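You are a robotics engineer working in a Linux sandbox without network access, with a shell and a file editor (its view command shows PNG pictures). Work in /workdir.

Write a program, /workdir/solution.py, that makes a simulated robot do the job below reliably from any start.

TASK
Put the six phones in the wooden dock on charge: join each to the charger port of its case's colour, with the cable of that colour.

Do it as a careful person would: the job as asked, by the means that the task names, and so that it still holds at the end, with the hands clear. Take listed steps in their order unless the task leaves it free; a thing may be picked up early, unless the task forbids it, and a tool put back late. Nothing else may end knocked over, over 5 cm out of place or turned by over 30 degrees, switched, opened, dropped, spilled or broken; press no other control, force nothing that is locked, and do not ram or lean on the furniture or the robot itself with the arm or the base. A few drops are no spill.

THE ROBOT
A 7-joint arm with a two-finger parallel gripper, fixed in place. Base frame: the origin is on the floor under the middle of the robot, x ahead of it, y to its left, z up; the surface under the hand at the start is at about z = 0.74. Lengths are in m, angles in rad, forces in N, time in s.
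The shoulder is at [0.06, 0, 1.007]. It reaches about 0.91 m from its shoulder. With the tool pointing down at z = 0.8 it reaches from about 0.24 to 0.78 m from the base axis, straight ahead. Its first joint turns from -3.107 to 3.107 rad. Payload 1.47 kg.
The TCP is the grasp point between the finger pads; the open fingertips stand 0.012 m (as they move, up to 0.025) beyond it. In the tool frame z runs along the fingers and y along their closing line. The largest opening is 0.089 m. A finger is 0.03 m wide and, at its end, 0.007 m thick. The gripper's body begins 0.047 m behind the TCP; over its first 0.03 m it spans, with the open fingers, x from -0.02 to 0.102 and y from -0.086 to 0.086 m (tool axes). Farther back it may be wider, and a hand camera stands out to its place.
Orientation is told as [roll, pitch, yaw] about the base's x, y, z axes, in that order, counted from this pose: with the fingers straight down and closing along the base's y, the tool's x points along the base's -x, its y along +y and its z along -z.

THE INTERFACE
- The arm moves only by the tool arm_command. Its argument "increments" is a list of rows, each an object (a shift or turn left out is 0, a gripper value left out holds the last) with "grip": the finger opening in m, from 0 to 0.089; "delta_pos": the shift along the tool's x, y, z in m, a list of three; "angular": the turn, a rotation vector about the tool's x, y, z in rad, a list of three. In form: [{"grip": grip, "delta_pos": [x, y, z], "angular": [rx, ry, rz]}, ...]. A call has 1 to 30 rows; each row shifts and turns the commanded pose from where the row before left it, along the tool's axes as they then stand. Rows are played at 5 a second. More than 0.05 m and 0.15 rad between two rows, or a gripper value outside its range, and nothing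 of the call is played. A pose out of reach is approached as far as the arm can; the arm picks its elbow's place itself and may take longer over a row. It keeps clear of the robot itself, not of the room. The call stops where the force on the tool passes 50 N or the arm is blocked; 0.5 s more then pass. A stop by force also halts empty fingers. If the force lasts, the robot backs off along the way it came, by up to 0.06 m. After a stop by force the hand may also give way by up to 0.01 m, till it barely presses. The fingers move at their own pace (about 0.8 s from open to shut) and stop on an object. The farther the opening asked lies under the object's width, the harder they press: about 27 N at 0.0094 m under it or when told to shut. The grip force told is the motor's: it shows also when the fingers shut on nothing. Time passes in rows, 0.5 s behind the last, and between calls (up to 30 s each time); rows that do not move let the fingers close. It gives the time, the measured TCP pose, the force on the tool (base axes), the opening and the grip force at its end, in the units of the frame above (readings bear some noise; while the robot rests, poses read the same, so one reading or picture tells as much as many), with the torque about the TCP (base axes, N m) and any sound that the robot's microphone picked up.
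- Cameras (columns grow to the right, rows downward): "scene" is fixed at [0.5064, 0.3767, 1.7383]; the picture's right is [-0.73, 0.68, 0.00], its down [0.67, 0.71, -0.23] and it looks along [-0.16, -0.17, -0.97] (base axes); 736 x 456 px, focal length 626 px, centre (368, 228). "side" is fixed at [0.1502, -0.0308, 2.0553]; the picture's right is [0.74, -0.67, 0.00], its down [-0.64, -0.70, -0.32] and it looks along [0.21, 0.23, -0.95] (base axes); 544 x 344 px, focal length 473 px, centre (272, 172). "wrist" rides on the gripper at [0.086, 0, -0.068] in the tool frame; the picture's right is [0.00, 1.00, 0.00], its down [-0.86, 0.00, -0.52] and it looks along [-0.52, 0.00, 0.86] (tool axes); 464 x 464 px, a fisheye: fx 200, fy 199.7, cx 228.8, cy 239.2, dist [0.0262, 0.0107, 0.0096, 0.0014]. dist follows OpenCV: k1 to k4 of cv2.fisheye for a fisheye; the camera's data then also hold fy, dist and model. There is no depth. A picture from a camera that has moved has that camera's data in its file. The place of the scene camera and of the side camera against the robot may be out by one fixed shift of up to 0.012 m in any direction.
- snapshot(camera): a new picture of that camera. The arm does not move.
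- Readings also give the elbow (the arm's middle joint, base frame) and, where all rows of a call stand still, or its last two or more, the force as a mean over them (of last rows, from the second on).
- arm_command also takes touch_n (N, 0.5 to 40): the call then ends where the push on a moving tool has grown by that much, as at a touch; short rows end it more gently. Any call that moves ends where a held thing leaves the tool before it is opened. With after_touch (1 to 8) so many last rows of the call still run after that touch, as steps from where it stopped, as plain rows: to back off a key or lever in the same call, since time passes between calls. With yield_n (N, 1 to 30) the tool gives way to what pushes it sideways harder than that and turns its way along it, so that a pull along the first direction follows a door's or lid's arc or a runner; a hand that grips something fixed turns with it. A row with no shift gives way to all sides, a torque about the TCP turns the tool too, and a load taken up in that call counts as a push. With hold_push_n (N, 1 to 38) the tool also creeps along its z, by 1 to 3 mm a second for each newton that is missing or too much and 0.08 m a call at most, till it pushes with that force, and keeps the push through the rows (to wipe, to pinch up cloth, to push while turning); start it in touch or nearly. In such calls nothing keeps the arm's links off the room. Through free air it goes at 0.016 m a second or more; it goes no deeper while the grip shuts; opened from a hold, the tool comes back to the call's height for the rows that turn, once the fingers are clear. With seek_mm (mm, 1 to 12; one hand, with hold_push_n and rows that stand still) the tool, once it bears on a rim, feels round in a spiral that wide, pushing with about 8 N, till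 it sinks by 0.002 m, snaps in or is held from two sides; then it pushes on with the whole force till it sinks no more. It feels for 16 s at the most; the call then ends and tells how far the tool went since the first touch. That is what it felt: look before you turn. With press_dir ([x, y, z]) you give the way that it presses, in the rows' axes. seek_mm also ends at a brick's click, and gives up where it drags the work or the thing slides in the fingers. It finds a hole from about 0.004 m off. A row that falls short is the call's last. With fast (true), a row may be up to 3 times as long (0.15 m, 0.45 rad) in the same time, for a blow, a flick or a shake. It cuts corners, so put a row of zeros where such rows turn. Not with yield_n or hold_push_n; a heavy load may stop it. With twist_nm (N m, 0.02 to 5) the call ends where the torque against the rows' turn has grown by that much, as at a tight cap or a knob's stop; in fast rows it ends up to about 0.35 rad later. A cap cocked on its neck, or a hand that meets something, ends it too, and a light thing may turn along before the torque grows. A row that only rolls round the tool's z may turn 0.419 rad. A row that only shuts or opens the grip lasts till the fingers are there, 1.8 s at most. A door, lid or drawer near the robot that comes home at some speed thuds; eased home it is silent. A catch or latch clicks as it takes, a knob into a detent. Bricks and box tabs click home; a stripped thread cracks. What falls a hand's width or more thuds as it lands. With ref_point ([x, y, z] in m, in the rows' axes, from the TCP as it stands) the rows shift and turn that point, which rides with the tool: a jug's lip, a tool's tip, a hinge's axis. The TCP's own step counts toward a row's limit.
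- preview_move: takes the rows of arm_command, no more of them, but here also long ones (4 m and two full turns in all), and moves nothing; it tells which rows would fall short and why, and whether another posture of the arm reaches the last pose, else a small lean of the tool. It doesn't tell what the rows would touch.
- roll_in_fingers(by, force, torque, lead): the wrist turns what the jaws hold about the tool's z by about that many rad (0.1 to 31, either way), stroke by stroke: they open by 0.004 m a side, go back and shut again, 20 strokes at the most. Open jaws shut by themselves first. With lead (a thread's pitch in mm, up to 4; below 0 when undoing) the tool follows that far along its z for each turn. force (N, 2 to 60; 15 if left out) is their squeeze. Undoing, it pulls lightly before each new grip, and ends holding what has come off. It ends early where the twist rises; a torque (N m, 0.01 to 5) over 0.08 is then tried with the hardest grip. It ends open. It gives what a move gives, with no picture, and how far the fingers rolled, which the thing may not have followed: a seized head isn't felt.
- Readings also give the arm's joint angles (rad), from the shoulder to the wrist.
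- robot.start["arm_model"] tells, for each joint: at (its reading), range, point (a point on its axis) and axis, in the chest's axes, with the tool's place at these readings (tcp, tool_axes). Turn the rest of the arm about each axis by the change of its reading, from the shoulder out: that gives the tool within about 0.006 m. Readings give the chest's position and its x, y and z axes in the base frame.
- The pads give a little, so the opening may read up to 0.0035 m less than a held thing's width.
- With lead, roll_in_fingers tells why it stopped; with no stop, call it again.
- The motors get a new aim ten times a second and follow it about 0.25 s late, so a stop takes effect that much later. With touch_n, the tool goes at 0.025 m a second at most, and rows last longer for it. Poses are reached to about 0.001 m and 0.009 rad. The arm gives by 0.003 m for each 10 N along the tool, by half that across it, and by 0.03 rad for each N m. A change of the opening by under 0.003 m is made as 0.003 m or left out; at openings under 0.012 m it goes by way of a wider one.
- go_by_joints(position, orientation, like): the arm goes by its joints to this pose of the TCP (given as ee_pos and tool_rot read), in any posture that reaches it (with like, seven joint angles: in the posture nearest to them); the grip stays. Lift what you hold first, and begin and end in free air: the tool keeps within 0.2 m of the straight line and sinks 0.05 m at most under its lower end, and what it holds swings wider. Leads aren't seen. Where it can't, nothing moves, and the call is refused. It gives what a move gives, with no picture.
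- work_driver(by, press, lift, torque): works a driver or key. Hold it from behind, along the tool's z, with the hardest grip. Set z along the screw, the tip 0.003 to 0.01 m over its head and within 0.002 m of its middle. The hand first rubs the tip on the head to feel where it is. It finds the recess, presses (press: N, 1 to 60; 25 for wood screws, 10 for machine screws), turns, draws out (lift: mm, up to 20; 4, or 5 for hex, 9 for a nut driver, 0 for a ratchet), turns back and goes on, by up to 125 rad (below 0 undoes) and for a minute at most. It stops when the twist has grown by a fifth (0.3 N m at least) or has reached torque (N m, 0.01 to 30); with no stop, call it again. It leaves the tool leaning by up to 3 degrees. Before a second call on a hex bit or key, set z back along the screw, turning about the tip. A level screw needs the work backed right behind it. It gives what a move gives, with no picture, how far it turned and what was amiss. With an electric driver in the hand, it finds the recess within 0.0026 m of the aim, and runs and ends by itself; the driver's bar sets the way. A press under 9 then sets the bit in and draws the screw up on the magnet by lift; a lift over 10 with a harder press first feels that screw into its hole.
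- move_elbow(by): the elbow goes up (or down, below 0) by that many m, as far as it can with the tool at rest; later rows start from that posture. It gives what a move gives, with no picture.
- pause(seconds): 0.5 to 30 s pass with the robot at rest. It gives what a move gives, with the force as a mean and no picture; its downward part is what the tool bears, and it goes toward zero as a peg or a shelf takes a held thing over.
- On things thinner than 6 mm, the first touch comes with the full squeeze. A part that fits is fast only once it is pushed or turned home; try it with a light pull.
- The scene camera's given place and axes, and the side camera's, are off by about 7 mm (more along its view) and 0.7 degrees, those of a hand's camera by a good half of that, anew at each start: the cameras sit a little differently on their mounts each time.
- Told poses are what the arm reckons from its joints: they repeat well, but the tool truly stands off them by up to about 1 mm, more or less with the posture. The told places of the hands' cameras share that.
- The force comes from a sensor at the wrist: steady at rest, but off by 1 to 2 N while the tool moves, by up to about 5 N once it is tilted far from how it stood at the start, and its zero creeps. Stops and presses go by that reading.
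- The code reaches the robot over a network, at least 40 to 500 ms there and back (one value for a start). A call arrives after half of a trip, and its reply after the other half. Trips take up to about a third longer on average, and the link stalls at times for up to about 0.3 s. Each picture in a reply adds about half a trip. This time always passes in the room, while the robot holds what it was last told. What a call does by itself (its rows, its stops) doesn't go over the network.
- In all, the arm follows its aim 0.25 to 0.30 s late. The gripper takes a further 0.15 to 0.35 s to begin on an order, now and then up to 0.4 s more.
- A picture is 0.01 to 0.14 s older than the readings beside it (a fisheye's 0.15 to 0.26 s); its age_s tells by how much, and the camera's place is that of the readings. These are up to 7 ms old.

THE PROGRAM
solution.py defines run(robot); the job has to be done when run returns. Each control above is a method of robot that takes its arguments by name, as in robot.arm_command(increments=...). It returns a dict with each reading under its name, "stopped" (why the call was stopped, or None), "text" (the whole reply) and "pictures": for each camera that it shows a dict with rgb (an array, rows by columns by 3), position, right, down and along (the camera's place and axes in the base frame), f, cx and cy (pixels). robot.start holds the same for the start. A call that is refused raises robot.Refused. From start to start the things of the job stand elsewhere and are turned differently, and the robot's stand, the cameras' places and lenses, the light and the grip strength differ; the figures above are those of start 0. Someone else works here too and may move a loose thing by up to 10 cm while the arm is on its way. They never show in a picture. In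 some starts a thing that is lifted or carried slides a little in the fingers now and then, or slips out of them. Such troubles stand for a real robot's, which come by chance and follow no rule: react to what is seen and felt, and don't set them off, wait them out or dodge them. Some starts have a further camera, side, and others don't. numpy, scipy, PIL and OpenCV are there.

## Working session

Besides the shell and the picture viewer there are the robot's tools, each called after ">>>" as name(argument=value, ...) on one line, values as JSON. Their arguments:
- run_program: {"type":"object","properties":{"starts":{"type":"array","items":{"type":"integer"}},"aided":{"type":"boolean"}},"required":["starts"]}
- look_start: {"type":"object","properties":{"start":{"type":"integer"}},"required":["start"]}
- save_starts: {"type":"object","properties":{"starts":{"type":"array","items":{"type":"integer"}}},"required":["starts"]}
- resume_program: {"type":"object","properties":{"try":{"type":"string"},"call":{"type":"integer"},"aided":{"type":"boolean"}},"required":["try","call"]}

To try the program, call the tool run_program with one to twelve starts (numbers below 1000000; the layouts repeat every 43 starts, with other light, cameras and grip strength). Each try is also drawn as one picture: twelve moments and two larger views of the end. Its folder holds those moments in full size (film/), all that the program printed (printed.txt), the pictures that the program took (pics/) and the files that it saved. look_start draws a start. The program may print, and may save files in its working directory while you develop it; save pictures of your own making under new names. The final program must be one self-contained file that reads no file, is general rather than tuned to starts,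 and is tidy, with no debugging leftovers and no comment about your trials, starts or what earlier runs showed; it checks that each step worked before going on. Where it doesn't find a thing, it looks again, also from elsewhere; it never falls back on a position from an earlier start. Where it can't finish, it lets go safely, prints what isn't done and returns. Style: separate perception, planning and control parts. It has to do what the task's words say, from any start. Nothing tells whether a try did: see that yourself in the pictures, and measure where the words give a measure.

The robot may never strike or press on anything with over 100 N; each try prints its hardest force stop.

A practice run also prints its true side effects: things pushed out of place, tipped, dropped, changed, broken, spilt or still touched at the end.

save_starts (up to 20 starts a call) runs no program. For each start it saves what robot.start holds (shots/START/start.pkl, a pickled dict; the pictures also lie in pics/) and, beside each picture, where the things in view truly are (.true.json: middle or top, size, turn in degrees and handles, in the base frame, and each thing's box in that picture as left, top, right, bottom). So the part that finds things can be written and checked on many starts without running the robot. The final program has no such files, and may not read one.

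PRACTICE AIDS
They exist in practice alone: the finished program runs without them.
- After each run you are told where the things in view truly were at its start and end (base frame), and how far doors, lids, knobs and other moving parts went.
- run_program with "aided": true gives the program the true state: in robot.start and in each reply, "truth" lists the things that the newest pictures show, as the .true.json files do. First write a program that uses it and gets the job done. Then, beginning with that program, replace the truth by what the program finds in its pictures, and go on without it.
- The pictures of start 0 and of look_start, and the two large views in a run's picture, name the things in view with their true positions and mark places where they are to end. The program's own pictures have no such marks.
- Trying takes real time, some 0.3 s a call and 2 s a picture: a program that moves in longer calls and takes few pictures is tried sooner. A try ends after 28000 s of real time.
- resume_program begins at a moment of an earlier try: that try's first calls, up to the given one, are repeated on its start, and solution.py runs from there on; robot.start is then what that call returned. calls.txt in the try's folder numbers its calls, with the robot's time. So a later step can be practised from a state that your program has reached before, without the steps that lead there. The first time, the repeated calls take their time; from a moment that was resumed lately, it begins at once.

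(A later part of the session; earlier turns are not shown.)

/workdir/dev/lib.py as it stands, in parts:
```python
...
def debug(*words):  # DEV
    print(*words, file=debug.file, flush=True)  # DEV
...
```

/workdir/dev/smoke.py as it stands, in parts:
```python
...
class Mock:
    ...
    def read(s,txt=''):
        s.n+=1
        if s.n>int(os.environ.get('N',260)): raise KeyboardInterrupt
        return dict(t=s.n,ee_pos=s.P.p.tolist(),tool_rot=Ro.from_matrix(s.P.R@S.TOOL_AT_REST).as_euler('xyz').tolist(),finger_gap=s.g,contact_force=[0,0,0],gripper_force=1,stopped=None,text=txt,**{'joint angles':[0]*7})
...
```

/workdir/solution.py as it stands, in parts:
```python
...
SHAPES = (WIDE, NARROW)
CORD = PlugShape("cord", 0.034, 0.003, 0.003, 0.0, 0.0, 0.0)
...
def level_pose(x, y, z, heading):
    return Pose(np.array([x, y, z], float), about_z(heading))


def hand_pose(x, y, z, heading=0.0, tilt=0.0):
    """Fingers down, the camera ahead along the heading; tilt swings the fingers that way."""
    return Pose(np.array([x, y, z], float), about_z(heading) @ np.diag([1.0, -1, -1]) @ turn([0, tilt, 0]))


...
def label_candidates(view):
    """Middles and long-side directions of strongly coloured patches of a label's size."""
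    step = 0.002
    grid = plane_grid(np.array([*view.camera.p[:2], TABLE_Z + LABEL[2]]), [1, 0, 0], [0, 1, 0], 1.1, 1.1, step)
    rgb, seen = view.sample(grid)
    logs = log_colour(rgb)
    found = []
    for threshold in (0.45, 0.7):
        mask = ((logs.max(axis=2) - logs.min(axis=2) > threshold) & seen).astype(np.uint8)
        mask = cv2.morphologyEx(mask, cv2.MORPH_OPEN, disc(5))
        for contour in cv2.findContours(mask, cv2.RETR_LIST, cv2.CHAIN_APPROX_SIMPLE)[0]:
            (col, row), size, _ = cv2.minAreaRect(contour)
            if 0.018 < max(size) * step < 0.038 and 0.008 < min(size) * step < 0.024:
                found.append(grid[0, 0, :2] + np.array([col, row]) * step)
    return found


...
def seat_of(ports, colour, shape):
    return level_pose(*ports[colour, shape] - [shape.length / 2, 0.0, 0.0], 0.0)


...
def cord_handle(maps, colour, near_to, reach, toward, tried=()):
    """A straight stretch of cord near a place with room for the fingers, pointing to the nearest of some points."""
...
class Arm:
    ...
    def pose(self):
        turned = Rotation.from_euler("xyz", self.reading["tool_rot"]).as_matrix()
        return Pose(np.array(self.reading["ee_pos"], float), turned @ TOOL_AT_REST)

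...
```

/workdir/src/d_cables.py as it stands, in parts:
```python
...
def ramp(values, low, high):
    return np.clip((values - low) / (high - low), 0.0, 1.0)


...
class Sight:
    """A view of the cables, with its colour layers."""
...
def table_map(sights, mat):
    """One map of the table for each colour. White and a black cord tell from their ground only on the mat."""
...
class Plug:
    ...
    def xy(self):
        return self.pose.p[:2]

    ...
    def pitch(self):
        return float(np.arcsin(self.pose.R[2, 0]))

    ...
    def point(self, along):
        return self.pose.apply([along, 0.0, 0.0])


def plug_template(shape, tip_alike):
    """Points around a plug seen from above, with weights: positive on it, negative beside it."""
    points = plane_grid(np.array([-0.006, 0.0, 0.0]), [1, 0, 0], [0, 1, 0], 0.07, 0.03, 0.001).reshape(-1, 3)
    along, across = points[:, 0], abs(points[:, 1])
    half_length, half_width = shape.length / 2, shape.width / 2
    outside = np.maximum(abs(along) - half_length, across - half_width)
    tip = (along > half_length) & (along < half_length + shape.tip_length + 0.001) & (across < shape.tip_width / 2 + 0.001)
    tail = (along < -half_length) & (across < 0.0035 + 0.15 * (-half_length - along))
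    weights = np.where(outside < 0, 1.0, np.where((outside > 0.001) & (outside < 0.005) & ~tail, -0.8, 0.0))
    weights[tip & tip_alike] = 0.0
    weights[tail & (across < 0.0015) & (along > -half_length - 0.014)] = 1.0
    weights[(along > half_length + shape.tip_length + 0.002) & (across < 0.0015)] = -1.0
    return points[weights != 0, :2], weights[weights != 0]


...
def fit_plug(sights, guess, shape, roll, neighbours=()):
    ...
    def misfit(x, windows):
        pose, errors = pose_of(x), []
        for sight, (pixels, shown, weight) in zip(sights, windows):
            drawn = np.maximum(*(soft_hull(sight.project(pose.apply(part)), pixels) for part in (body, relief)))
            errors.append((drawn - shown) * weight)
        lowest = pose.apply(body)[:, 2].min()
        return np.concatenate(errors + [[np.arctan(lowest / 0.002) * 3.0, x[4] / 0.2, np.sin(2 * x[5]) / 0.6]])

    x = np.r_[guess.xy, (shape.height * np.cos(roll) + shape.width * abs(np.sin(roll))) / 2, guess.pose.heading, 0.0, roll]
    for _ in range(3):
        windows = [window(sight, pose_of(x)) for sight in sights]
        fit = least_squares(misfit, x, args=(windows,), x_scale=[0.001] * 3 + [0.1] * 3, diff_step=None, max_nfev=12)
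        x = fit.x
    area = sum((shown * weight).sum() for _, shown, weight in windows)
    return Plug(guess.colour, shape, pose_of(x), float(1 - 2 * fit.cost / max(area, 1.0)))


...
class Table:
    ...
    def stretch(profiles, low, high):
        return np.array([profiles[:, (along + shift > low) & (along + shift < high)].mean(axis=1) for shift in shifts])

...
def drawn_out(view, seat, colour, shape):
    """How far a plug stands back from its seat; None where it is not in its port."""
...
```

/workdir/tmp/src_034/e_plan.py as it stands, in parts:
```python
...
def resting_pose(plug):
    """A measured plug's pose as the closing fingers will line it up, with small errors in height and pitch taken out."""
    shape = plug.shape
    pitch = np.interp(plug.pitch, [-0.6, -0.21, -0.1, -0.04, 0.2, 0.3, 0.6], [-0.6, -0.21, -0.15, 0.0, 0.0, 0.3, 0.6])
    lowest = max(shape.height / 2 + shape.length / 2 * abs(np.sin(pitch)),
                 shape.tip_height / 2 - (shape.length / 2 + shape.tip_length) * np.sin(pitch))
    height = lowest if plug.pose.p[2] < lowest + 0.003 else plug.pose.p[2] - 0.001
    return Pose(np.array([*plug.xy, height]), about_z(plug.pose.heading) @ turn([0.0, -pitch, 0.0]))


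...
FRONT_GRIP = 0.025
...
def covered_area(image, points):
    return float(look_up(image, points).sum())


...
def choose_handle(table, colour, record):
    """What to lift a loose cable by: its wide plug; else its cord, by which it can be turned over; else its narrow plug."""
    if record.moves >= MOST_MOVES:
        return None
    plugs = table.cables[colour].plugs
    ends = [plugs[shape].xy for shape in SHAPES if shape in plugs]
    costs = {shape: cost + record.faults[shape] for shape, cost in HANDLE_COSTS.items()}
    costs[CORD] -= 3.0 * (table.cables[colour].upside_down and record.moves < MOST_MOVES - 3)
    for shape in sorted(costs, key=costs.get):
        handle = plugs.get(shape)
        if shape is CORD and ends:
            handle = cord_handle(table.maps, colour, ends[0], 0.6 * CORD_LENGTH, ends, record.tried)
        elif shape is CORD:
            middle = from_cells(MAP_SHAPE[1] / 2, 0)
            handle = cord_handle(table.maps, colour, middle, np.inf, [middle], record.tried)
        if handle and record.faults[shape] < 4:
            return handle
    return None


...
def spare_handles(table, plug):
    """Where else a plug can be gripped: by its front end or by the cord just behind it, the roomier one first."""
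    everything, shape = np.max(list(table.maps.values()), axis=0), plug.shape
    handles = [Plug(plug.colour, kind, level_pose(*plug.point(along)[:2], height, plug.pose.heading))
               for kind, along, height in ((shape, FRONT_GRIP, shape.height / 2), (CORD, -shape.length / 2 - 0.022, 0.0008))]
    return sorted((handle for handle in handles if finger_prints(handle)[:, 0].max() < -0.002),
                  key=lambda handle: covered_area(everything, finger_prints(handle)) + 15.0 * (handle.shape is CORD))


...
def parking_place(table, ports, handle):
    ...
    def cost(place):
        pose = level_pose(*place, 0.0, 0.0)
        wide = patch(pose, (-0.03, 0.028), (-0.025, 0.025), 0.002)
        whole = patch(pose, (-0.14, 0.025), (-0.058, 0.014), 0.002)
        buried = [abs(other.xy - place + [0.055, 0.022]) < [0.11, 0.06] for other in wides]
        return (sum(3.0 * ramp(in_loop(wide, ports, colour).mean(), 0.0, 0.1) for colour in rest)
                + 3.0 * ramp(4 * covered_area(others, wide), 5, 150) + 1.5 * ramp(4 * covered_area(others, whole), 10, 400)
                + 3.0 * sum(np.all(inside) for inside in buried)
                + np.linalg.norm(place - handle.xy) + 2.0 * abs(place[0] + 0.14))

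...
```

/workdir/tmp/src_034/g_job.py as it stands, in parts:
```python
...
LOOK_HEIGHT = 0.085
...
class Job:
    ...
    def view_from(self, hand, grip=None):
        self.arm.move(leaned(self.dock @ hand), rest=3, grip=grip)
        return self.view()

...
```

```bash
cd /workdir; cat dev/fin.sh; grep -n "found = cord_handle" -B3 -A4 src/g_job.py; cp solution.py tmp/before_wrap.py; python3 - <<'E'
import re
def sub(f,a,b):
    s=open(f).read(); assert s.count(a)==1,(f,a,s.count(a)); open(f,'w').write(s.replace(a,b))
sub('src/d_cables.py','''    tip = (along > half_length) & (along < half_length + shape.tip_length + 0.001) & (across < shape.tip_width / 2 + 0.001)
''','''    tip = ((along > half_length) & (along < half_length + shape.tip_length + 0.001)
           & (across < shape.tip_width / 2 + 0.001))
''')
sub('src/d_cables.py','''    x = np.r_[guess.xy, (shape.height * np.cos(roll) + shape.width * abs(np.sin(roll))) / 2, guess.pose.heading, 0.0, roll]
''','''    height = (shape.height * np.cos(roll) + shape.width * abs(np.sin(roll))) / 2
    x = np.r_[guess.xy, height, guess.pose.heading, 0.0, roll]
''')
sub('src/e_plan.py','''"""A measured plug's pose as the closing fingers will line it up, with small errors in height and pitch taken out."""''','''"""A measured plug's pose as the closing fingers will line it up, without small errors in height and pitch."""''')
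sub('src/e_plan.py','''"""What to lift a loose cable by: its wide plug; else its cord, by which it can be turned over; else its narrow plug."""''','''"""What to lift a loose cable by: its wide plug; else its cord, which can turn it over; else its narrow plug."""''')
sub('src/e_plan.py','''    handles = [Plug(plug.colour, kind, level_pose(*plug.point(along)[:2], height, plug.pose.heading))
               for kind, along, height in ((shape, FRONT_GRIP, shape.height / 2), (CORD, -shape.length / 2 - 0.022, 0.0008))]
''','''    spots = ((shape, FRONT_GRIP, shape.height / 2), (CORD, -shape.length / 2 - 0.022, 0.0008))
    handles = [Plug(plug.colour, kind, level_pose(*plug.point(along)[:2], height, plug.pose.heading))
               for kind, along, height in spots]
''')
sub('src/e_plan.py','''                + 3.0 * ramp(4 * covered_area(others, wide), 5, 150) + 1.5 * ramp(4 * covered_area(others, whole), 10, 400)
''','''                + 3.0 * ramp(4 * covered_area(others, wide), 5, 150)
                + 1.5 * ramp(4 * covered_area(others, whole), 10, 400)
''')
E
sed -n 108,140p src/g_job.py; sed -n 285,288p src/g_job.py
```

```text
#!/bin/bash
# the final file: no DEV lines
cd /workdir; cat src/[a-z]_*.py | grep -v '# DEV$' | python3 -c "
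import sys,re
s=sys.stdin.read(); s=re.sub(r'\n+(# ={20,}\n# )',r'\n\n\n\1',s); s=re.sub(r'\n{4,}','\n\n\n',s); print(s.rstrip())" > solution.py
124-        self.arm.rise(TABLE_Z + LOOK_HEIGHT)
125-        sight = Sight(self.view_from(hand_pose(stretch.xy[0] - 0.086, stretch.xy[1], LOOK_HEIGHT), grip=0.026), self.dock)
126-        maps = table_map([sight], self.mat)
127:        found = cord_handle(maps, stretch.colour, stretch.xy, 0.03, [stretch.point(0.1)[:2]])
128-        debug("plug", stretch.colour, "cord", ((found or stretch).pose.p * 1000).round(1), "h %.0f p 0 r 0" % np.degrees((found or stretch).pose.heading), int(bool(found)))  # DEV
129-        return found
130-
131-    def seat_gaps(self, colour):

        A plug on its edge is returned whatever its shape seems to be, as the two look alike that way.
        """
        seated = self.ports_in_use(colour)
        for place in places:
            self.arm.rise(TABLE_Z + LOOK_HEIGHT)
            stations = [hand_pose(min(place[0], -0.045) - 0.075, place[1] + side, LOOK_HEIGHT) for side in (0.05, -0.05)]
            sights = [Sight(self.view_from(station, grip=0.026), self.dock) for station in stations]
            for plug in plugs_at(sights, self.mat, colour, seated, place):
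                debug("plug", colour, plug.shape.name, (plug.pose.p * 1000).round(1), "h %.0f p %.0f r %.0f" % tuple(np.degrees([plug.pose.heading, plug.pitch, plug.roll])), round(plug.score, 2))  # DEV
                if plug.score > 0.7 and (plug.shape is shape or not plug.lies_flat):
                    return plug
        return None

    def inspect_cord(self, stretch):
        """Find a stretch of cord again, from right above it."""
        self.arm.rise(TABLE_Z + LOOK_HEIGHT)
        sight = Sight(self.view_from(hand_pose(stretch.xy[0] - 0.086, stretch.xy[1], LOOK_HEIGHT), grip=0.026), self.dock)
        maps = table_map([sight], self.mat)
        found = cord_handle(maps, stretch.colour, stretch.xy, 0.03, [stretch.point(0.1)[:2]])
        debug("plug", stretch.colour, "cord", ((found or stretch).pose.p * 1000).round(1), "h %.0f p 0 r 0" % np.degrees((found or stretch).pose.heading), int(bool(found)))  # DEV
        return found

    def seat_gaps(self, colour):
        """For both ports of a colour, how far the plug stands back from its seat; None where there is none."""
        self.arm.rise(TABLE_Z + TRAVEL_HEIGHT)
        y = np.mean([self.ports[colour, shape][1] for shape in SHAPES])
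        view = self.view_from(hand_pose(-0.11, y, 0.11), grip=0.026)
        return {shape: drawn_out(view, self.dock @ seat_of(self.ports, colour, shape), colour, shape) for shape in SHAPES}

    # ---------------------------------------------------------------- handling plugs

    def shifted(self, hand, x=0.0, y=0.0, z=0.0):

    def insert(self, hold):
        """Push a held plug into its port. Where it meets the rim, try to all sides; a tip that is low also points low."""
        arm, shape = self.arm, hold.plug.shape
```

```bash
cd /workdir; python3 - <<'E'
def sub(f,a,b):
    s=open(f).read(); assert s.count(a)==1,(f,a,s.count(a)); open(f,'w').write(s.replace(a,b))
g='src/g_job.py'
sub(g,'''            stations = [hand_pose(min(place[0], -0.045) - 0.075, place[1] + side, LOOK_HEIGHT) for side in (0.05, -0.05)]
''','''            x = min(place[0], -0.045) - 0.075
            stations = [hand_pose(x, place[1] + side, LOOK_HEIGHT) for side in (0.05, -0.05)]
''')
sub(g,'''        sight = Sight(self.view_from(hand_pose(stretch.xy[0] - 0.086, stretch.xy[1], LOOK_HEIGHT), grip=0.026), self.dock)
        maps = table_map([sight], self.mat)
        found = cord_handle(maps, stretch.colour, stretch.xy, 0.03, [stretch.point(0.1)[:2]])
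        debug("plug", stretch.colour, "cord", ((found or stretch).pose.p * 1000).round(1), "h %.0f p 0 r 0" % np.degrees((found or stretch).pose.heading), int(bool(found)))  # DEV
        return found
''','''        view = self.view_from(hand_pose(stretch.xy[0] - 0.086, stretch.xy[1], LOOK_HEIGHT), grip=0.026)
        maps = table_map([Sight(view, self.dock)], self.mat)
        return cord_handle(maps, stretch.colour, stretch.xy, 0.03, [stretch.point(0.1)[:2]])
''')
sub(g,'''        return {shape: drawn_out(view, self.dock @ seat_of(self.ports, colour, shape), colour, shape) for shape in SHAPES}
''','''        return {shape: drawn_out(view, self.dock @ seat_of(self.ports, colour, shape), colour, shape)
                for shape in SHAPES}
''')
sub(g,'''"""Push a held plug into its port. Where it meets the rim, try to all sides; a tip that is low also points low."""''','''"""Push a held plug into its port. Where it meets the rim, try to all sides; a low tip also points low."""''')
sub('src/d_cables.py' if 'Middles and long-side' in open('src/d_cables.py').read() else [f for f in __import__('glob').glob('src/*.py') if 'Middles and long-side' in open(f).read()][0],
 '"""Middles and long-side directions of strongly coloured patches of a label\'s size."""','"""The middles of strongly coloured patches of a label\'s size."""')
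E
bash dev/fin.sh; awk 'length>120{print FILENAME": "FNR": "length}' solution.py; diff tmp/before_wrap.py solution.py; python3 -m pyflakes solution.py 2>&1 | head; cd dev; N=300 python3 smoke.py | tail -5; cp ../solution.py ../tmp/final_035.py
```

```text
214c214
<     """Middles and long-side directions of strongly coloured patches of a label's size."""
---
>     """The middles of strongly coloured patches of a label's size."""
537c537,538
<     tip = (along > half_length) & (along < half_length + shape.tip_length + 0.001) & (across < shape.tip_width / 2 + 0.001)
---
>     tip = ((along > half_length) & (along < half_length + shape.tip_length + 0.001)
>            & (across < shape.tip_width / 2 + 0.001))
684c685,686
<     x = np.r_[guess.xy, (shape.height * np.cos(roll) + shape.width * abs(np.sin(roll))) / 2, guess.pose.heading, 0.0, roll]
---
>     height = (shape.height * np.cos(roll) + shape.width * abs(np.sin(roll))) / 2
>     x = np.r_[guess.xy, height, guess.pose.heading, 0.0, roll]
795c797
<     """A measured plug's pose as the closing fingers will line it up, with small errors in height and pitch taken out."""
---
>     """A measured plug's pose as the closing fingers will line it up, without small errors in height and pitch."""
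967c969
<     """What to lift a loose cable by: its wide plug; else its cord, by which it can be turned over; else its narrow plug."""
---
>     """What to lift a loose cable by: its wide plug; else its cord, which can turn it over; else its narrow plug."""
1046a1049
>     spots = ((shape, FRONT_GRIP, shape.height / 2), (CORD, -shape.length / 2 - 0.022, 0.0008))
1048c1051
<                for kind, along, height in ((shape, FRONT_GRIP, shape.height / 2), (CORD, -shape.length / 2 - 0.022, 0.0008))]
---
>                for kind, along, height in spots]
1073c1076,1077
<                 + 3.0 * ramp(4 * covered_area(others, wide), 5, 150) + 1.5 * ramp(4 * covered_area(others, whole), 10, 400)
---
>                 + 3.0 * ramp(4 * covered_area(others, wide), 5, 150)
>                 + 1.5 * ramp(4 * covered_area(others, whole), 10, 400)
1306c1310,1311
<             stations = [hand_pose(min(place[0], -0.045) - 0.075, place[1] + side, LOOK_HEIGHT) for side in (0.05, -0.05)]
---
>             x = min(place[0], -0.045) - 0.075
>             stations = [hand_pose(x, place[1] + side, LOOK_HEIGHT) for side in (0.05, -0.05)]
1316,1319c1321,1323
<         sight = Sight(self.view_from(hand_pose(stretch.xy[0] - 0.086, stretch.xy[1], LOOK_HEIGHT), grip=0.026), self.dock)
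<         maps = table_map([sight], self.mat)
<         found = cord_handle(maps, stretch.colour, stretch.xy, 0.03, [stretch.point(0.1)[:2]])
<         return found
---
>         view = self.view_from(hand_pose(stretch.xy[0] - 0.086, stretch.xy[1], LOOK_HEIGHT), grip=0.026)
>         maps = table_map([Sight(view, self.dock)], self.mat)
>         return cord_handle(maps, stretch.colour, stretch.xy, 0.03, [stretch.point(0.1)[:2]])
1326c1330,1331
<         return {shape: drawn_out(view, self.dock @ seat_of(self.ports, colour, shape), colour, shape) for shape in SHAPES}
---
>         return {shape: drawn_out(view, self.dock @ seat_of(self.ports, colour, shape), colour, shape)
>                 for shape in SHAPES}
1473c1478
<         """Push a held plug into its port. Where it meets the rim, try to all sides; a tip that is low also points low."""
---
>         """Push a held plug into its port. Where it meets the rim, try to all sides; a low tip also points low."""
python3.13: No module named pyflakes
unused ['run']
cut
18.257685899734497
```

>>> run_program(starts=[149,150,151,152,153,154,155,156,157,158,159,160])

```text
start 149: the program ran to its end; ended at 746 s after 471 calls; force stops 0; side effects: none; picture: runs/035_start149/film.png
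truly, at the start (base frame, m): green usb cable middle [0.251, 0.412, 0.742]; green wide plug middle [0.326, 0.45, 0.744], turned -78.0 degrees; green narrow plug middle [0.335, 0.407, 0.744], turned -78.0 degrees; black usb cable middle [0.295, 0.219, 0.742]; black wide plug middle [0.345, 0.286, 0.744], turned -53.0 degrees; black narrow plug middle [0.372, 0.251, 0.744], turned -53.0 degrees; red usb cable middle [0.455, 0.228, 0.742]; red wide plug middle [0.471, 0.31, 0.744], turned -27.0 degrees; red narrow plug middle [0.51, 0.29, 0.744], turned -27.0 degrees; white usb cable middle [0.487, 0.139, 0.742]; white wide plug middle [0.529, 0.211, 0.744], turned -46.0 degrees; white narrow plug middle [0.56, 0.179, 0.744], turned -46.0 degrees; yellow usb cable middle [0.526, 0.08, 0.742]; yellow wide plug middle [0.579, 0.145, 0.744], turned -54.0 degrees; yellow narrow plug middle [0.605, 0.109, 0.744], turned -54.0 degrees; blue usb cable middle [0.613, 0.051, 0.742]
truly, at the end (base frame, m): green usb cable middle [0.498, 0.29, 0.768]; green wide plug middle [0.514, 0.358, 0.762], turned -45.0 degrees; green narrow plug middle [0.567, 0.348, 0.797], turned -45.0 degrees; black usb cable middle [0.689, 0.099, 0.769]; black wide plug middle [0.705, 0.167, 0.762], turned -45.0 degrees; black narrow plug middle [0.759, 0.157, 0.797], turned -46.0 degrees; red usb cable middle [0.37, 0.417, 0.769]; red wide plug middle [0.387, 0.486, 0.762], turned -45.0 degrees; red narrow plug middle [0.44, 0.476, 0.797], turned -45.0 degrees; white usb cable middle [0.624, 0.162, 0.769]; white wide plug middle [0.641, 0.231, 0.762], turned -45.0 degrees; white narrow plug middle [0.694, 0.22, 0.797], turned -45.0 degrees; yellow usb cable middle [0.434, 0.352, 0.768]; yellow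 wide plug middle [0.45, 0.422, 0.762], turned -45.0 degrees; yellow narrow plug middle [0.503, 0.411, 0.797], turned -45.0 degrees; blue usb cable middle [0.56, 0.226, 0.768]
All six phones are on charge.

start 150: the program ran to its end; ended at 734 s after 473 calls; force stops 0; side effects: none; picture: runs/035_start150/film.png
truly, at the start (base frame, m): green usb cable middle [0.185, 0.44, 0.744]; green wide plug middle [0.213, 0.518, 0.744], turned -35.0 degrees; green narrow plug middle [0.249, 0.495, 0.745], turned -34.0 degrees; black usb cable middle [0.219, 0.418, 0.742]; black wide plug middle [0.289, 0.466, 0.744], turned -70.0 degrees; black narrow plug middle [0.301, 0.423, 0.744], turned -70.0 degrees; red usb cable middle [0.214, 0.302, 0.742]; red wide plug middle [0.275, 0.359, 0.744], turned -62.0 degrees; red narrow plug middle [0.295, 0.321, 0.744], turned -62.0 degrees; white usb cable middle [0.323, 0.3, 0.742]; white wide plug middle [0.381, 0.361, 0.744], turned -62.0 degrees; white narrow plug middle [0.402, 0.323, 0.744], turned -62.0 degrees; yellow usb cable middle [0.462, 0.174, 0.742]; yellow wide plug middle [0.495, 0.251, 0.744], turned -39.0 degrees; yellow narrow plug middle [0.53, 0.223, 0.744], turned -39.0 degrees; blue usb cable middle [0.567, 0.056, 0.742]
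truly, at the end (base frame, m): green usb cable middle [0.356, 0.36, 0.769]; green wide plug middle [0.372, 0.429, 0.762], turned -45.0 degrees; green narrow plug middle [0.426, 0.419, 0.797], turned -45.0 degrees; black usb cable middle [0.547, 0.169, 0.769]; black wide plug middle [0.564, 0.238, 0.762], turned -45.0 degrees; black narrow plug middle [0.617, 0.228, 0.797], turned -45.0 degrees; red usb cable middle [0.229, 0.487, 0.767]; red wide plug middle [0.245, 0.556, 0.762], turned -45.0 degrees; red narrow plug middle [0.298, 0.546, 0.797], turned -45.0 degrees; white usb cable middle [0.487, 0.23, 0.768]; white wide plug middle [0.5, 0.302, 0.762], turned -45.0 degrees; white narrow plug middle [0.553, 0.29, 0.797], turned -45.0 degrees; yellow usb cable middle [0.291, 0.423, 0.769]; yellow wide plug middle [0.309, 0.493, 0.762], turned -45.0 degrees; yellow narrow plug middle [0.36, 0.482, 0.797], turned -45.0 degrees; blue usb cable middle [0.419, 0.296, 0.77]
All six phones are on charge.

start 151: the program ran to its end; ended at 877 s after 469 calls; force stops 0; side effects: none; picture: runs/035_start151/film.png
truly, at the start (base frame, m): green usb cable middle [0.16, 0.359, 0.742]; green wide plug middle [0.188, 0.438, 0.744], turned -35.0 degrees; green narrow plug middle [0.224, 0.413, 0.744], turned -35.0 degrees; black usb cable middle [0.275, 0.37, 0.742]; black wide plug middle [0.291, 0.452, 0.744], turned -26.0 degrees; black narrow plug middle [0.331, 0.433, 0.744], turned -26.0 degrees; red usb cable middle [0.38, 0.321, 0.742]; red wide plug middle [0.421, 0.394, 0.744], turned -46.0 degrees; red narrow plug middle [0.452, 0.363, 0.744], turned -46.0 degrees; white usb cable middle [0.427, 0.225, 0.742]; white wide plug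 middle [0.456, 0.303, 0.744], turned -36.0 degrees; white narrow plug middle [0.492, 0.277, 0.744], turned -36.0 degrees; yellow usb cable middle [0.473, 0.13, 0.742]; yellow wide plug middle [0.489, 0.213, 0.744], turned -26.0 degrees; yellow narrow plug middle [0.529, 0.194, 0.744], turned -26.0 degrees; blue usb cable middle [0.617, 0.095, 0.742]
truly, at the end (base frame, m): green usb cable middle [0.427, 0.36, 0.769]; green wide plug middle [0.443, 0.429, 0.762], turned -45.0 degrees; green narrow plug middle [0.497, 0.419, 0.797], turned -45.0 degrees; black usb cable middle [0.618, 0.169, 0.768]; black wide plug middle [0.634, 0.238, 0.762], turned -45.0 degrees; black narrow plug middle [0.687, 0.227, 0.797], turned -45.0 degrees; red usb cable middle [0.3, 0.487, 0.768]; red wide plug middle [0.316, 0.557, 0.761], turned -45.0 degrees; red narrow plug middle [0.369, 0.546, 0.797], turned -45.0 degrees; white usb cable middle [0.555, 0.233, 0.766]; white wide plug middle [0.571, 0.302, 0.762], turned -45.0 degrees; white narrow plug middle [0.624, 0.292, 0.796], turned -45.0 degrees; yellow usb cable middle [0.363, 0.424, 0.765]; yellow wide plug middle [0.38, 0.493, 0.761], turned -45.0 degrees; yellow narrow plug middle [0.432, 0.482, 0.796], turned -45.0 degrees; blue usb cable middle [0.489, 0.296, 0.768]
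All six phones are on charge.

start 152: the program ran to its end; ended at 739 s after 535 calls; force stops 0; side effects: none; picture: runs/035_start152/film.png
truly, at the start (base frame, m): green usb cable middle [0.321, 0.305, 0.742]; green wide plug middle [0.308, 0.387, 0.744], turned -6.0 degrees; green narrow plug middle [0.352, 0.382, 0.744], turned -6.0 degrees; black usb cable middle [0.366, 0.357, 0.747]; black wide plug middle [0.416, 0.422, 0.744], turned -53.0 degrees; black narrow plug middle [0.443, 0.387, 0.744], turned -53.0 degrees; red usb cable middle [0.412, 0.24, 0.742]; red wide plug middle [0.478, 0.298, 0.744], turned -58.0 degrees; red narrow plug middle [0.482, 0.265, 0.744], turned -50.0 degrees; white usb cable middle [0.508, 0.195, 0.742]; white wide plug middle [0.562, 0.258, 0.744], turned -52.0 degrees; white narrow plug middle [0.587, 0.224, 0.744], turned -58.0 degrees; yellow usb cable middle [0.596, 0.185, 0.742]; yellow wide plug middle [0.651, 0.249, 0.744], turned -56.0 degrees; yellow narrow plug middle [0.675, 0.212, 0.744], turned -56.0 degrees; blue usb cable middle [0.664, 0.039, 0.742]
truly, at the end (base frame, m): green usb cable middle [0.533, 0.325, 0.769]; green wide plug middle [0.549, 0.393, 0.762], turned -45.0 degrees; green narrow plug middle [0.603, 0.384, 0.797], turned -45.0 degrees; black usb cable middle [0.722, 0.135, 0.77]; black wide plug middle [0.74, 0.203, 0.762], turned -45.0 degrees; black narrow plug middle [0.794, 0.192, 0.797], turned -45.0 degrees; red usb cable middle [0.405, 0.452, 0.769]; red wide plug middle [0.422, 0.521, 0.762], turned -45.0 degrees; red narrow plug middle [0.475, 0.511, 0.797], turned -45.0 degrees; white usb cable middle [0.66, 0.197, 0.769]; white wide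 plug middle [0.677, 0.266, 0.762], turned -45.0 degrees; white narrow plug middle [0.73, 0.256, 0.797], turned -45.0 degrees; yellow usb cable middle [0.469, 0.388, 0.769]; yellow wide plug middle [0.486, 0.458, 0.762], turned -45.0 degrees; yellow narrow plug middle [0.539, 0.448, 0.797], turned -45.0 degrees; blue usb cable middle [0.596, 0.261, 0.768]
All six phones are on charge.

start 153: the program ran to its end; ended at 872 s after 472 calls; force stops 0; side effects: none; picture: runs/035_start153/film.png
truly, at the start (base frame, m): green usb cable middle [0.277, 0.453, 0.742]; green wide plug middle [0.339, 0.509, 0.744], turned -63.0 degrees; green narrow plug middle [0.359, 0.469, 0.744], turned -63.0 degrees; black usb cable middle [0.333, 0.329, 0.742]; black wide plug middle [0.402, 0.375, 0.744], turned -71.0 degrees; black narrow plug middle [0.416, 0.334, 0.744], turned -71.0 degrees; red usb cable middle [0.371, 0.199, 0.742]; red wide plug middle [0.438, 0.25, 0.744], turned -69.0 degrees; red narrow plug middle [0.454, 0.209, 0.744], turned -69.0 degrees; white usb cable middle [0.47, 0.152, 0.742]; white wide plug middle [0.527, 0.212, 0.744], turned -59.0 degrees; white narrow plug middle [0.55, 0.175, 0.744], turned -59.0 degrees; yellow usb cable middle [0.526, 0.058, 0.742]; yellow wide plug middle [0.569, 0.13, 0.744], turned -45.0 degrees; yellow narrow plug middle [0.598, 0.1, 0.744], turned -46.0 degrees; blue usb cable middle [0.622, 0.066, 0.742]
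truly, at the end (base frame, m): green usb cable middle [0.497, 0.29, 0.77]; green wide plug middle [0.514, 0.359, 0.762], turned -45.0 degrees; green narrow plug middle [0.568, 0.348, 0.797], turned -45.0 degrees; black usb cable middle [0.689, 0.098, 0.768]; black wide plug middle [0.705, 0.168, 0.763], turned -45.0 degrees; black narrow plug middle [0.758, 0.157, 0.797], turned -45.0 degrees; red usb cable middle [0.368, 0.417, 0.768]; red wide plug middle [0.386, 0.486, 0.761], turned -46.0 degrees; red narrow plug middle [0.438, 0.475, 0.797], turned -45.0 degrees; white usb cable middle [0.625, 0.162, 0.769]; white wide plug middle [0.641, 0.231, 0.762], turned -45.0 degrees; white narrow plug middle [0.695, 0.221, 0.797], turned -45.0 degrees; yellow usb cable middle [0.434, 0.353, 0.768]; yellow wide plug middle [0.45, 0.422, 0.762], turned -45.0 degrees; yellow narrow plug middle [0.504, 0.412, 0.797], turned -45.0 degrees; blue usb cable middle [0.561, 0.226, 0.769]
All six phones are on charge.

start 154: the program ran to its end; ended at 886 s after 547 calls; force stops 0; side effects: none; picture: runs/035_start154/film.png
truly, at the start (base frame, m): green usb cable middle [0.399, 0.206, 0.742]; green wide plug middle [0.481, 0.194, 0.744], turned -114.0 degrees; green narrow plug middle [0.464, 0.153, 0.744], turned -114.0 degrees; black usb cable middle [0.307, 0.04, 0.742]; black wide plug middle [0.371, 0.093, 0.744], turned -66.0 degrees; black narrow plug middle [0.389, 0.053, 0.744], turned -66.0 degrees; red usb cable middle [0.367, -0.02, 0.742]; red wide plug middle [0.451, -0.016, 0.744], turned -103.0 degrees; red narrow plug middle [0.441, -0.059, 0.744], turned -103.0 degrees; white usb cable middle [0.3, -0.102, 0.742]; white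 wide plug middle [0.38, -0.079, 0.744], turned -89.0 degrees; white narrow plug middle [0.381, -0.123, 0.744], turned -89.0 degrees; yellow usb cable middle [0.383, -0.227, 0.742]; yellow wide plug middle [0.453, -0.181, 0.744], turned -72.0 degrees; yellow narrow plug middle [0.467, -0.222, 0.744], turned -72.0 degrees; blue usb cable middle [0.388, -0.329, 0.742]
truly, at the end (base frame, m): green usb cable middle [0.456, -0.047, 0.767]; green wide plug middle [0.517, -0.01, 0.762], turned -90.0 degrees; green narrow plug middle [0.547, -0.055, 0.797], turned -90.0 degrees; black usb cable middle [0.457, -0.317, 0.767]; black wide plug middle [0.517, -0.28, 0.762], turned -90.0 degrees; black narrow plug middle [0.547, -0.324, 0.797], turned -90.0 degrees; red usb cable middle [0.456, 0.133, 0.768]; red wide plug middle [0.517, 0.17, 0.762], turned -90.0 degrees; red narrow plug middle [0.547, 0.126, 0.797], turned -90.0 degrees; white usb cable middle [0.456, -0.227, 0.769]; white wide plug middle [0.517, -0.19, 0.762], turned -90.0 degrees; white narrow plug middle [0.547, -0.235, 0.797], turned -90.0 degrees; yellow usb cable middle [0.456, 0.043, 0.767]; yellow wide plug middle [0.517, 0.08, 0.762], turned -90.0 degrees; yellow narrow plug middle [0.546, 0.035, 0.797], turned -90.0 degrees; blue usb cable middle [0.455, -0.135, 0.771]
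All six phones are on charge.

start 155: the program ran to its end; ended at 781 s after 508 calls; force stops 0; side effects: none; picture: runs/035_start155/film.png
truly, at the start (base frame, m): green usb cable middle [0.267, 0.339, 0.742]; green wide plug middle [0.324, 0.4, 0.744], turned -59.0 degrees; green narrow plug middle [0.347, 0.362, 0.744], turned -59.0 degrees; black usb cable middle [0.316, 0.246, 0.742]; black wide plug middle [0.372, 0.307, 0.744], turned -58.0 degrees; black narrow plug middle [0.396, 0.27, 0.744], turned -58.0 degrees; red usb cable middle [0.425, 0.209, 0.742]; red wide plug middle [0.489, 0.263, 0.744], turned -66.0 degrees; red narrow plug middle [0.507, 0.223, 0.744], turned -66.0 degrees; white usb cable middle [0.502, 0.096, 0.742]; white wide plug middle [0.55, 0.164, 0.744], turned -50.0 degrees; white narrow plug middle [0.578, 0.131, 0.744], turned -50.0 degrees; yellow usb cable middle [0.481, 0.026, 0.743]; yellow wide plug middle [0.505, 0.106, 0.745], turned -33.0 degrees; yellow narrow plug middle [0.543, 0.083, 0.744], turned -33.0 degrees; blue usb cable middle [0.684, -0.028, 0.742]
truly, at the end (base frame, m): green usb cable middle [0.497, 0.218, 0.769]; green wide plug middle [0.514, 0.288, 0.762], turned -45.0 degrees; green narrow plug middle [0.567, 0.277, 0.797], turned -45.0 degrees; black usb cable middle [0.689, 0.028, 0.768]; black wide plug middle [0.705, 0.097, 0.762], turned -45.0 degrees; black narrow plug middle [0.759, 0.087, 0.797], turned -45.0 degrees; red usb cable middle [0.371, 0.346, 0.765]; red wide plug middle [0.387, 0.415, 0.761], turned -45.0 degrees; red narrow plug middle [0.44, 0.405, 0.796], turned -45.0 degrees; white usb cable middle [0.625, 0.092, 0.768]; white wide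 plug middle [0.641, 0.16, 0.762], turned -45.0 degrees; white narrow plug middle [0.695, 0.15, 0.797], turned -45.0 degrees; yellow usb cable middle [0.434, 0.282, 0.768]; yellow wide plug middle [0.45, 0.351, 0.762], turned -45.0 degrees; yellow narrow plug middle [0.504, 0.341, 0.797], turned -45.0 degrees; blue usb cable middle [0.561, 0.155, 0.767]
All six phones are on charge.

start 156: the program ran to its end; ended at 2362 s after 1278 calls; force stops 0; side effects: bay black tipped; picture: runs/035_start156/film.png
truly, at the start (base frame, m): green usb cable middle [0.186, 0.399, 0.742]; green wide plug middle [0.246, 0.457, 0.744], turned -62.0 degrees; green narrow plug middle [0.267, 0.418, 0.744], turned -62.0 degrees; black usb cable middle [0.24, 0.295, 0.742]; black wide plug middle [0.31, 0.339, 0.744], turned -73.0 degrees; black narrow plug middle [0.323, 0.297, 0.744], turned -73.0 degrees; red usb cable middle [0.344, 0.2, 0.742]; red wide plug middle [0.371, 0.281, 0.744], turned -32.0 degrees; red narrow plug middle [0.403, 0.255, 0.744], turned -32.0 degrees; white usb cable middle [0.399, 0.151, 0.744]; white wide plug middle [0.438, 0.224, 0.744], turned -43.0 degrees; white narrow plug middle [0.465, 0.199, 0.745], turned -38.0 degrees; yellow usb cable middle [0.474, 0.16, 0.742]; yellow wide plug middle [0.546, 0.208, 0.744], turned -79.0 degrees; yellow narrow plug middle [0.554, 0.165, 0.744], turned -79.0 degrees; blue usb cable middle [0.589, -0.016, 0.742]
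truly, at the end (base frame, m): green usb cable middle [0.425, 0.289, 0.769]; green wide plug middle [0.443, 0.359, 0.762], turned -45.0 degrees; green narrow plug middle [0.496, 0.347, 0.797], turned -45.0 degrees; black usb cable middle [0.541, -0.042, 0.757]; black wide plug middle [0.634, -0.026, 0.753], turned -87.0 degrees; black narrow plug middle [0.508, 0.02, 0.746], turned 126.0 degrees; red usb cable middle [0.3, 0.417, 0.768]; red wide plug middle [0.316, 0.486, 0.762], turned -45.0 degrees; red narrow plug middle [0.369, 0.475, 0.797], turned -45.0 degrees; white usb cable middle [0.554, 0.164, 0.761]; white wide plug middle [0.57, 0.231, 0.763], turned -45.0 degrees; white narrow plug middle [0.623, 0.22, 0.795], turned -46.0 degrees; yellow usb cable middle [0.372, 0.349, 0.77]; yellow wide plug middle [0.38, 0.422, 0.762], turned -45.0 degrees; yellow narrow plug middle [0.433, 0.412, 0.797], turned -45.0 degrees; blue usb cable middle [0.49, 0.225, 0.768]
Not done. These plugs are not in: black wide, black narrow.

start 157: the program ran to its end; ended at 814 s after 480 calls; force stops 0; side effects: none; picture: runs/035_start157/film.png
truly, at the start (base frame, m): green usb cable middle [0.291, 0.308, 0.742]; green wide plug middle [0.343, 0.374, 0.744], turned -54.0 degrees; green narrow plug middle [0.369, 0.339, 0.744], turned -54.0 degrees; black usb cable middle [0.321, 0.201, 0.742]; black wide plug middle [0.356, 0.276, 0.744], turned -40.0 degrees; black narrow plug middle [0.39, 0.248, 0.744], turned -40.0 degrees; red usb cable middle [0.4, 0.135, 0.742]; red wide plug middle [0.454, 0.199, 0.744], turned -56.0 degrees; red narrow plug middle [0.479, 0.163, 0.744], turned -56.0 degrees; white usb cable middle [0.483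, 0.04, 0.742]; white wide plug middle [0.509, 0.119, 0.744], turned -34.0 degrees; white narrow plug middle [0.546, 0.095, 0.744], turned -34.0 degrees; yellow usb cable middle [0.563, -0.04, 0.742]; yellow wide plug middle [0.572, 0.043, 0.744], turned -21.0 degrees; yellow narrow plug middle [0.613, 0.028, 0.744], turned -21.0 degrees; blue usb cable middle [0.695, -0.022, 0.742]
truly, at the end (base frame, m): green usb cable middle [0.499, 0.218, 0.768]; green wide plug middle [0.514, 0.288, 0.762], turned -45.0 degrees; green narrow plug middle [0.568, 0.277, 0.797], turned -45.0 degrees; black usb cable middle [0.689, 0.028, 0.767]; black wide plug middle [0.705, 0.097, 0.762], turned -45.0 degrees; black narrow plug middle [0.759, 0.087, 0.797], turned -45.0 degrees; red usb cable middle [0.37, 0.346, 0.768]; red wide plug middle [0.386, 0.415, 0.762], turned -45.0 degrees; red narrow plug middle [0.44, 0.405, 0.797], turned -44.0 degrees; white usb cable middle [0.625, 0.091, 0.769]; white wide plug middle [0.641, 0.16, 0.762], turned -45.0 degrees; white narrow plug middle [0.695, 0.149, 0.797], turned -45.0 degrees; yellow usb cable middle [0.433, 0.282, 0.768]; yellow wide plug middle [0.45, 0.351, 0.762], turned -45.0 degrees; yellow narrow plug middle [0.503, 0.341, 0.797], turned -45.0 degrees; blue usb cable middle [0.561, 0.155, 0.769]
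All six phones are on charge.

start 158: the program ran to its end; ended at 714 s after 473 calls; force stops 0; side effects: none; picture: runs/035_start158/film.png
truly, at the start (base frame, m): green usb cable middle [0.189, 0.377, 0.742]; green wide plug middle [0.254, 0.429, 0.744], turned -67.0 degrees; green narrow plug middle [0.271, 0.388, 0.744], turned -67.0 degrees; black usb cable middle [0.337, 0.21, 0.742]; black wide plug middle [0.33, 0.293, 0.744], turned -10.0 degrees; black narrow plug middle [0.373, 0.285, 0.744], turned -10.0 degrees; red usb cable middle [0.351, 0.173, 0.744]; red wide plug middle [0.409, 0.239, 0.745], turned -58.0 degrees; red narrow plug middle [0.439, 0.178, 0.744], turned -73.0 degrees; white usb cable middle [0.49, 0.136, 0.742]; white wide plug middle [0.527, 0.211, 0.744], turned -42.0 degrees; white narrow plug middle [0.56, 0.182, 0.744], turned -42.0 degrees; yellow usb cable middle [0.427, 0.048, 0.742]; yellow wide plug middle [0.501, 0.088, 0.744], turned -77.0 degrees; yellow narrow plug middle [0.511, 0.045, 0.744], turned -77.0 degrees; blue usb cable middle [0.572, 0.037, 0.742]
truly, at the end (base frame, m): green usb cable middle [0.462, 0.254, 0.769]; green wide plug middle [0.479, 0.323, 0.762], turned -45.0 degrees; green narrow plug middle [0.532, 0.313, 0.797], turned -45.0 degrees; black usb cable middle [0.654, 0.063, 0.769]; black wide plug middle [0.67, 0.132, 0.763], turned -45.0 degrees; black narrow plug middle [0.723, 0.122, 0.797], turned -45.0 degrees; red usb cable middle [0.335, 0.382, 0.769]; red wide plug middle [0.351, 0.45, 0.763], turned -45.0 degrees; red narrow plug middle [0.405, 0.44, 0.797], turned -45.0 degrees; white usb cable middle [0.589, 0.126, 0.77]; white wide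 plug middle [0.606, 0.196, 0.762], turned -45.0 degrees; white narrow plug middle [0.659, 0.185, 0.797], turned -45.0 degrees; yellow usb cable middle [0.399, 0.317, 0.768]; yellow wide plug middle [0.415, 0.387, 0.762], turned -45.0 degrees; yellow narrow plug middle [0.469, 0.376, 0.797], turned -45.0 degrees; blue usb cable middle [0.533, 0.187, 0.768]
All six phones are on charge.

start 159: the program ran to its end; ended at 751 s after 443 calls; force stops 0; side effects: none; picture: runs/035_start159/film.png
truly, at the start (base frame, m): green usb cable middle [0.183, 0.449, 0.742]; green wide plug middle [0.203, 0.53, 0.744], turned -29.0 degrees; green narrow plug middle [0.241, 0.51, 0.744], turned -29.0 degrees; black usb cable middle [0.253, 0.36, 0.742]; black wide plug middle [0.304, 0.425, 0.744], turned -54.0 degrees; black narrow plug middle [0.331, 0.39, 0.744], turned -54.0 degrees; red usb cable middle [0.353, 0.292, 0.742]; red wide plug middle [0.394, 0.365, 0.744], turned -45.0 degrees; red narrow plug middle [0.426, 0.334, 0.744], turned -45.0 degrees; white usb cable middle [0.341, 0.212, 0.742]; white wide plug middle [0.394, 0.277, 0.744], turned -54.0 degrees; white narrow plug middle [0.42, 0.241, 0.744], turned -54.0 degrees; yellow usb cable middle [0.469, 0.147, 0.742]; yellow wide plug middle [0.515, 0.218, 0.744], turned -48.0 degrees; yellow narrow plug middle [0.544, 0.185, 0.744], turned -48.0 degrees; blue usb cable middle [0.482, 0.006, 0.742]
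truly, at the end (base frame, m): green usb cable middle [0.391, 0.325, 0.769]; green wide plug middle [0.408, 0.394, 0.762], turned -45.0 degrees; green narrow plug middle [0.461, 0.383, 0.797], turned -46.0 degrees; black usb cable middle [0.583, 0.134, 0.765]; black wide plug middle [0.599, 0.203, 0.761], turned -45.0 degrees; black narrow plug middle [0.652, 0.192, 0.796], turned -45.0 degrees; red usb cable middle [0.264, 0.452, 0.768]; red wide plug middle [0.281, 0.521, 0.762], turned -45.0 degrees; red narrow plug middle [0.333, 0.51, 0.797], turned -45.0 degrees; white usb cable middle [0.519, 0.198, 0.769]; white wide plug middle [0.535, 0.267, 0.762], turned -45.0 degrees; white narrow plug middle [0.589, 0.256, 0.797], turned -45.0 degrees; yellow usb cable middle [0.328, 0.388, 0.768]; yellow wide plug middle [0.344, 0.458, 0.762], turned -45.0 degrees; yellow narrow plug middle [0.398, 0.448, 0.797], turned -45.0 degrees; blue usb cable middle [0.455, 0.261, 0.767]
All six phones are on charge.

start 160: the program ran to its end; ended at 860 s after 503 calls; force stops 0; side effects: none; picture: runs/035_start160/film.png
truly, at the start (base frame, m): green usb cable middle [0.242, 0.387, 0.744]; green wide plug middle [0.292, 0.455, 0.744], turned -52.0 degrees; green narrow plug middle [0.319, 0.419, 0.745], turned -51.0 degrees; black usb cable middle [0.309, 0.403, 0.742]; black wide plug middle [0.368, 0.463, 0.744], turned -60.0 degrees; black narrow plug middle [0.39, 0.425, 0.744], turned -60.0 degrees; red usb cable middle [0.388, 0.293, 0.742]; red wide plug middle [0.443, 0.357, 0.744], turned -56.0 degrees; red narrow plug middle [0.467, 0.321, 0.744], turned -56.0 degrees; white usb cable middle [0.496, 0.259, 0.742]; white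 wide plug middle [0.56, 0.313, 0.744], turned -65.0 degrees; white narrow plug middle [0.579, 0.273, 0.744], turned -65.0 degrees; yellow usb cable middle [0.587, 0.127, 0.742]; yellow wide plug middle [0.59, 0.211, 0.744], turned -17.0 degrees; yellow narrow plug middle [0.632, 0.199, 0.744], turned -17.0 degrees; blue usb cable middle [0.679, 0.035, 0.742]
truly, at the end (base frame, m): green usb cable middle [0.498, 0.36, 0.766]; green wide plug middle [0.514, 0.429, 0.762], turned -45.0 degrees; green narrow plug middle [0.568, 0.419, 0.796], turned -45.0 degrees; black usb cable middle [0.689, 0.169, 0.768]; black wide plug middle [0.705, 0.238, 0.763], turned -45.0 degrees; black narrow plug middle [0.758, 0.227, 0.797], turned -45.0 degrees; red usb cable middle [0.372, 0.488, 0.765]; red wide plug middle [0.387, 0.557, 0.762], turned -45.0 degrees; red narrow plug middle [0.44, 0.547, 0.797], turned -45.0 degrees; white usb cable middle [0.624, 0.232, 0.769]; white wide plug middle [0.641, 0.302, 0.762], turned -45.0 degrees; white narrow plug middle [0.694, 0.291, 0.797], turned -45.0 degrees; yellow usb cable middle [0.435, 0.424, 0.766]; yellow wide plug middle [0.45, 0.493, 0.761], turned -45.0 degrees; yellow narrow plug middle [0.504, 0.483, 0.797], turned -45.0 degrees; blue usb cable middle [0.56, 0.296, 0.77]
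All six phones are on charge.
```

View /workdir/runs/035_start156/film.png

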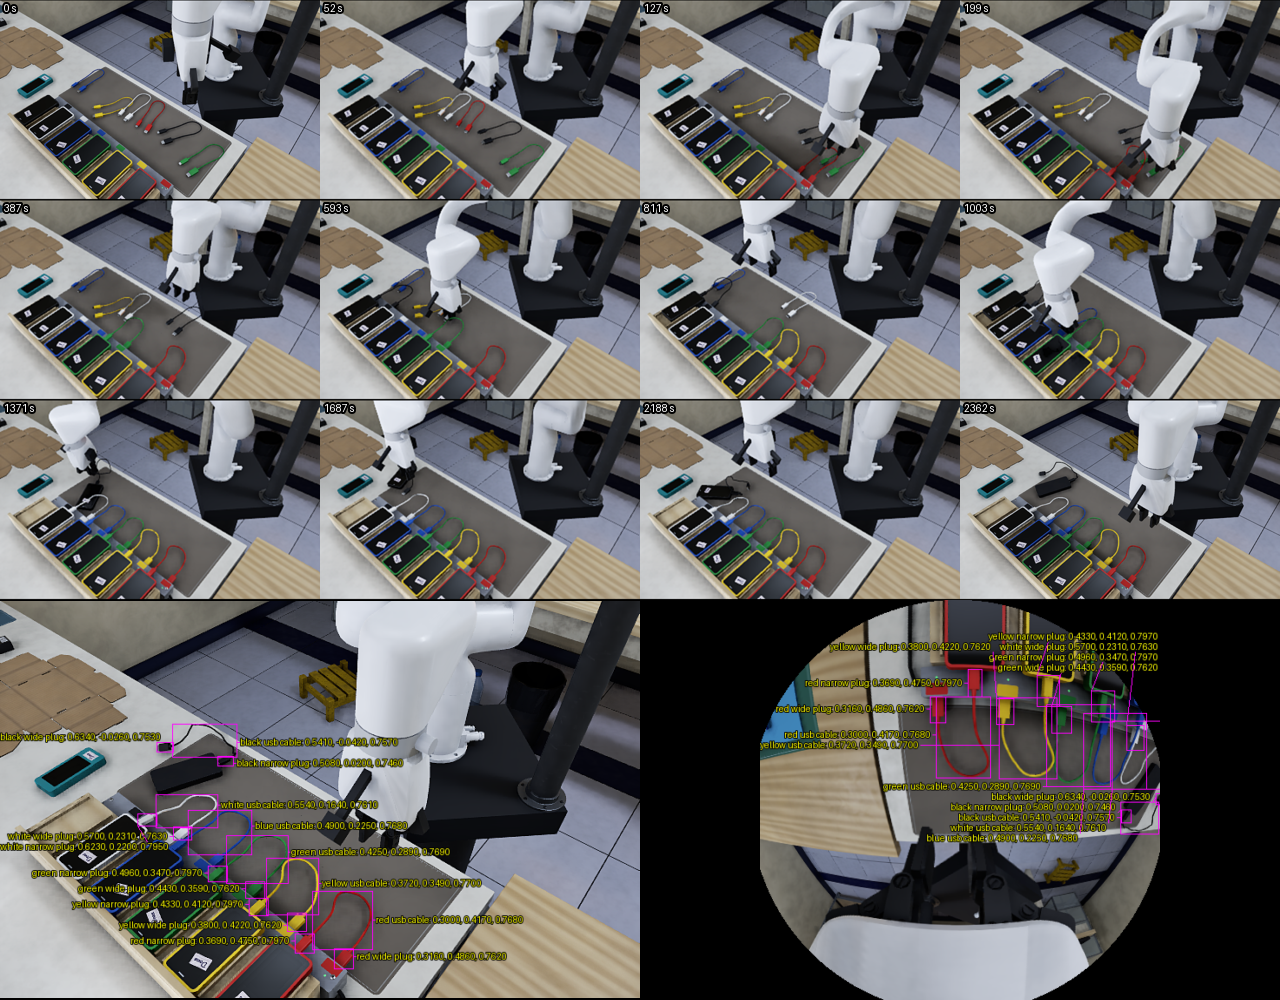

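```bash
cd /workdir; python3 dev/seq.py runs/035_start156 2>&1 | sed 's/SSSSiihiih/J /g; s/SSSSiih/p /g' | head; cat dev/seq.py; cat dev/ev.py; ls runs/035_start156 runs/035_start156/film; ls runs/035_start156/pics | wc -l; head -5 runs/035_start156/calls.txt
```

```text
runs/035_start156 

"""seq.py RUN : classify the snapshots of a try by the camera's place"""
import sys,glob,json,numpy as np,re
for run in sys.argv[1:]:
    fs=sorted(glob.glob(f'/workdir/runs/{run}/pics/*wrist.json'),key=lambda f:int(f.split('/')[-1].split('_')[0]))
    out=[]
    for f in fs:
        d=json.load(open(f)); p=d.get('position'); n=f.split('/')[-1].split('_')[0]
        out.append((n,p[2]))
    def kind(z):
        z-=0.74
        return 'S' if 0.2<z<0.26 else 'i' if 0.1515<z<0.1538 else 'C' if 0.175<z<0.2 else 'h'
    print(run,''.join(kind(z) for n,z in out[11:]))
    if len(sys.argv)==2: print(' '.join(f'{n}:{z-0.74:.3f}' for n,z in out))
"""ev.py run:first:last ... : the try's snapshots by their index after the first eleven"""
import sys,glob,cv2,numpy as np
ims=[]
for a in sys.argv[1:]:
    run,lo,hi=a.split(':')
    fs=sorted(glob.glob(f'/workdir/runs/{run}/pics/*wrist.png'),key=lambda f:int(f.split('/')[-1].split('_')[0]))[11:]
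    for k in eval(f'[{lo}]') if hi=='' else range(int(lo),int(hi)):
        i=cv2.imread(fs[k])[20:340,60:410].copy(); cv2.putText(i,run[-3:]+' '+fs[k].split('/')[-1][:3],(3,310),0,0.6,(255,0,255),2); ims.append(i)
while len(ims)%4: ims.append(ims[0]*0)
cv2.imwrite('/workdir/tmp/m.png',np.vstack([np.hstack(ims[k:k+4]) for k in range(0,len(ims),4)]))
runs/035_start156:
calls.txt
film
film.png
pics
printed.txt
solution.py

runs/035_start156/film:
00_0s.png
01_52s.png
02_127s.png
03_199s.png
04_387s.png
05_593s.png
06_811s.png
07_1003s.png
08_1371s.png
09_1687s.png
10_2188s.png
11_2362s.png
502
1 3.1 s go_by_joints
2 3.5 s snapshot
3 6.3 s arm_command
4 6.8 s snapshot
5 11.9 s arm_command
```

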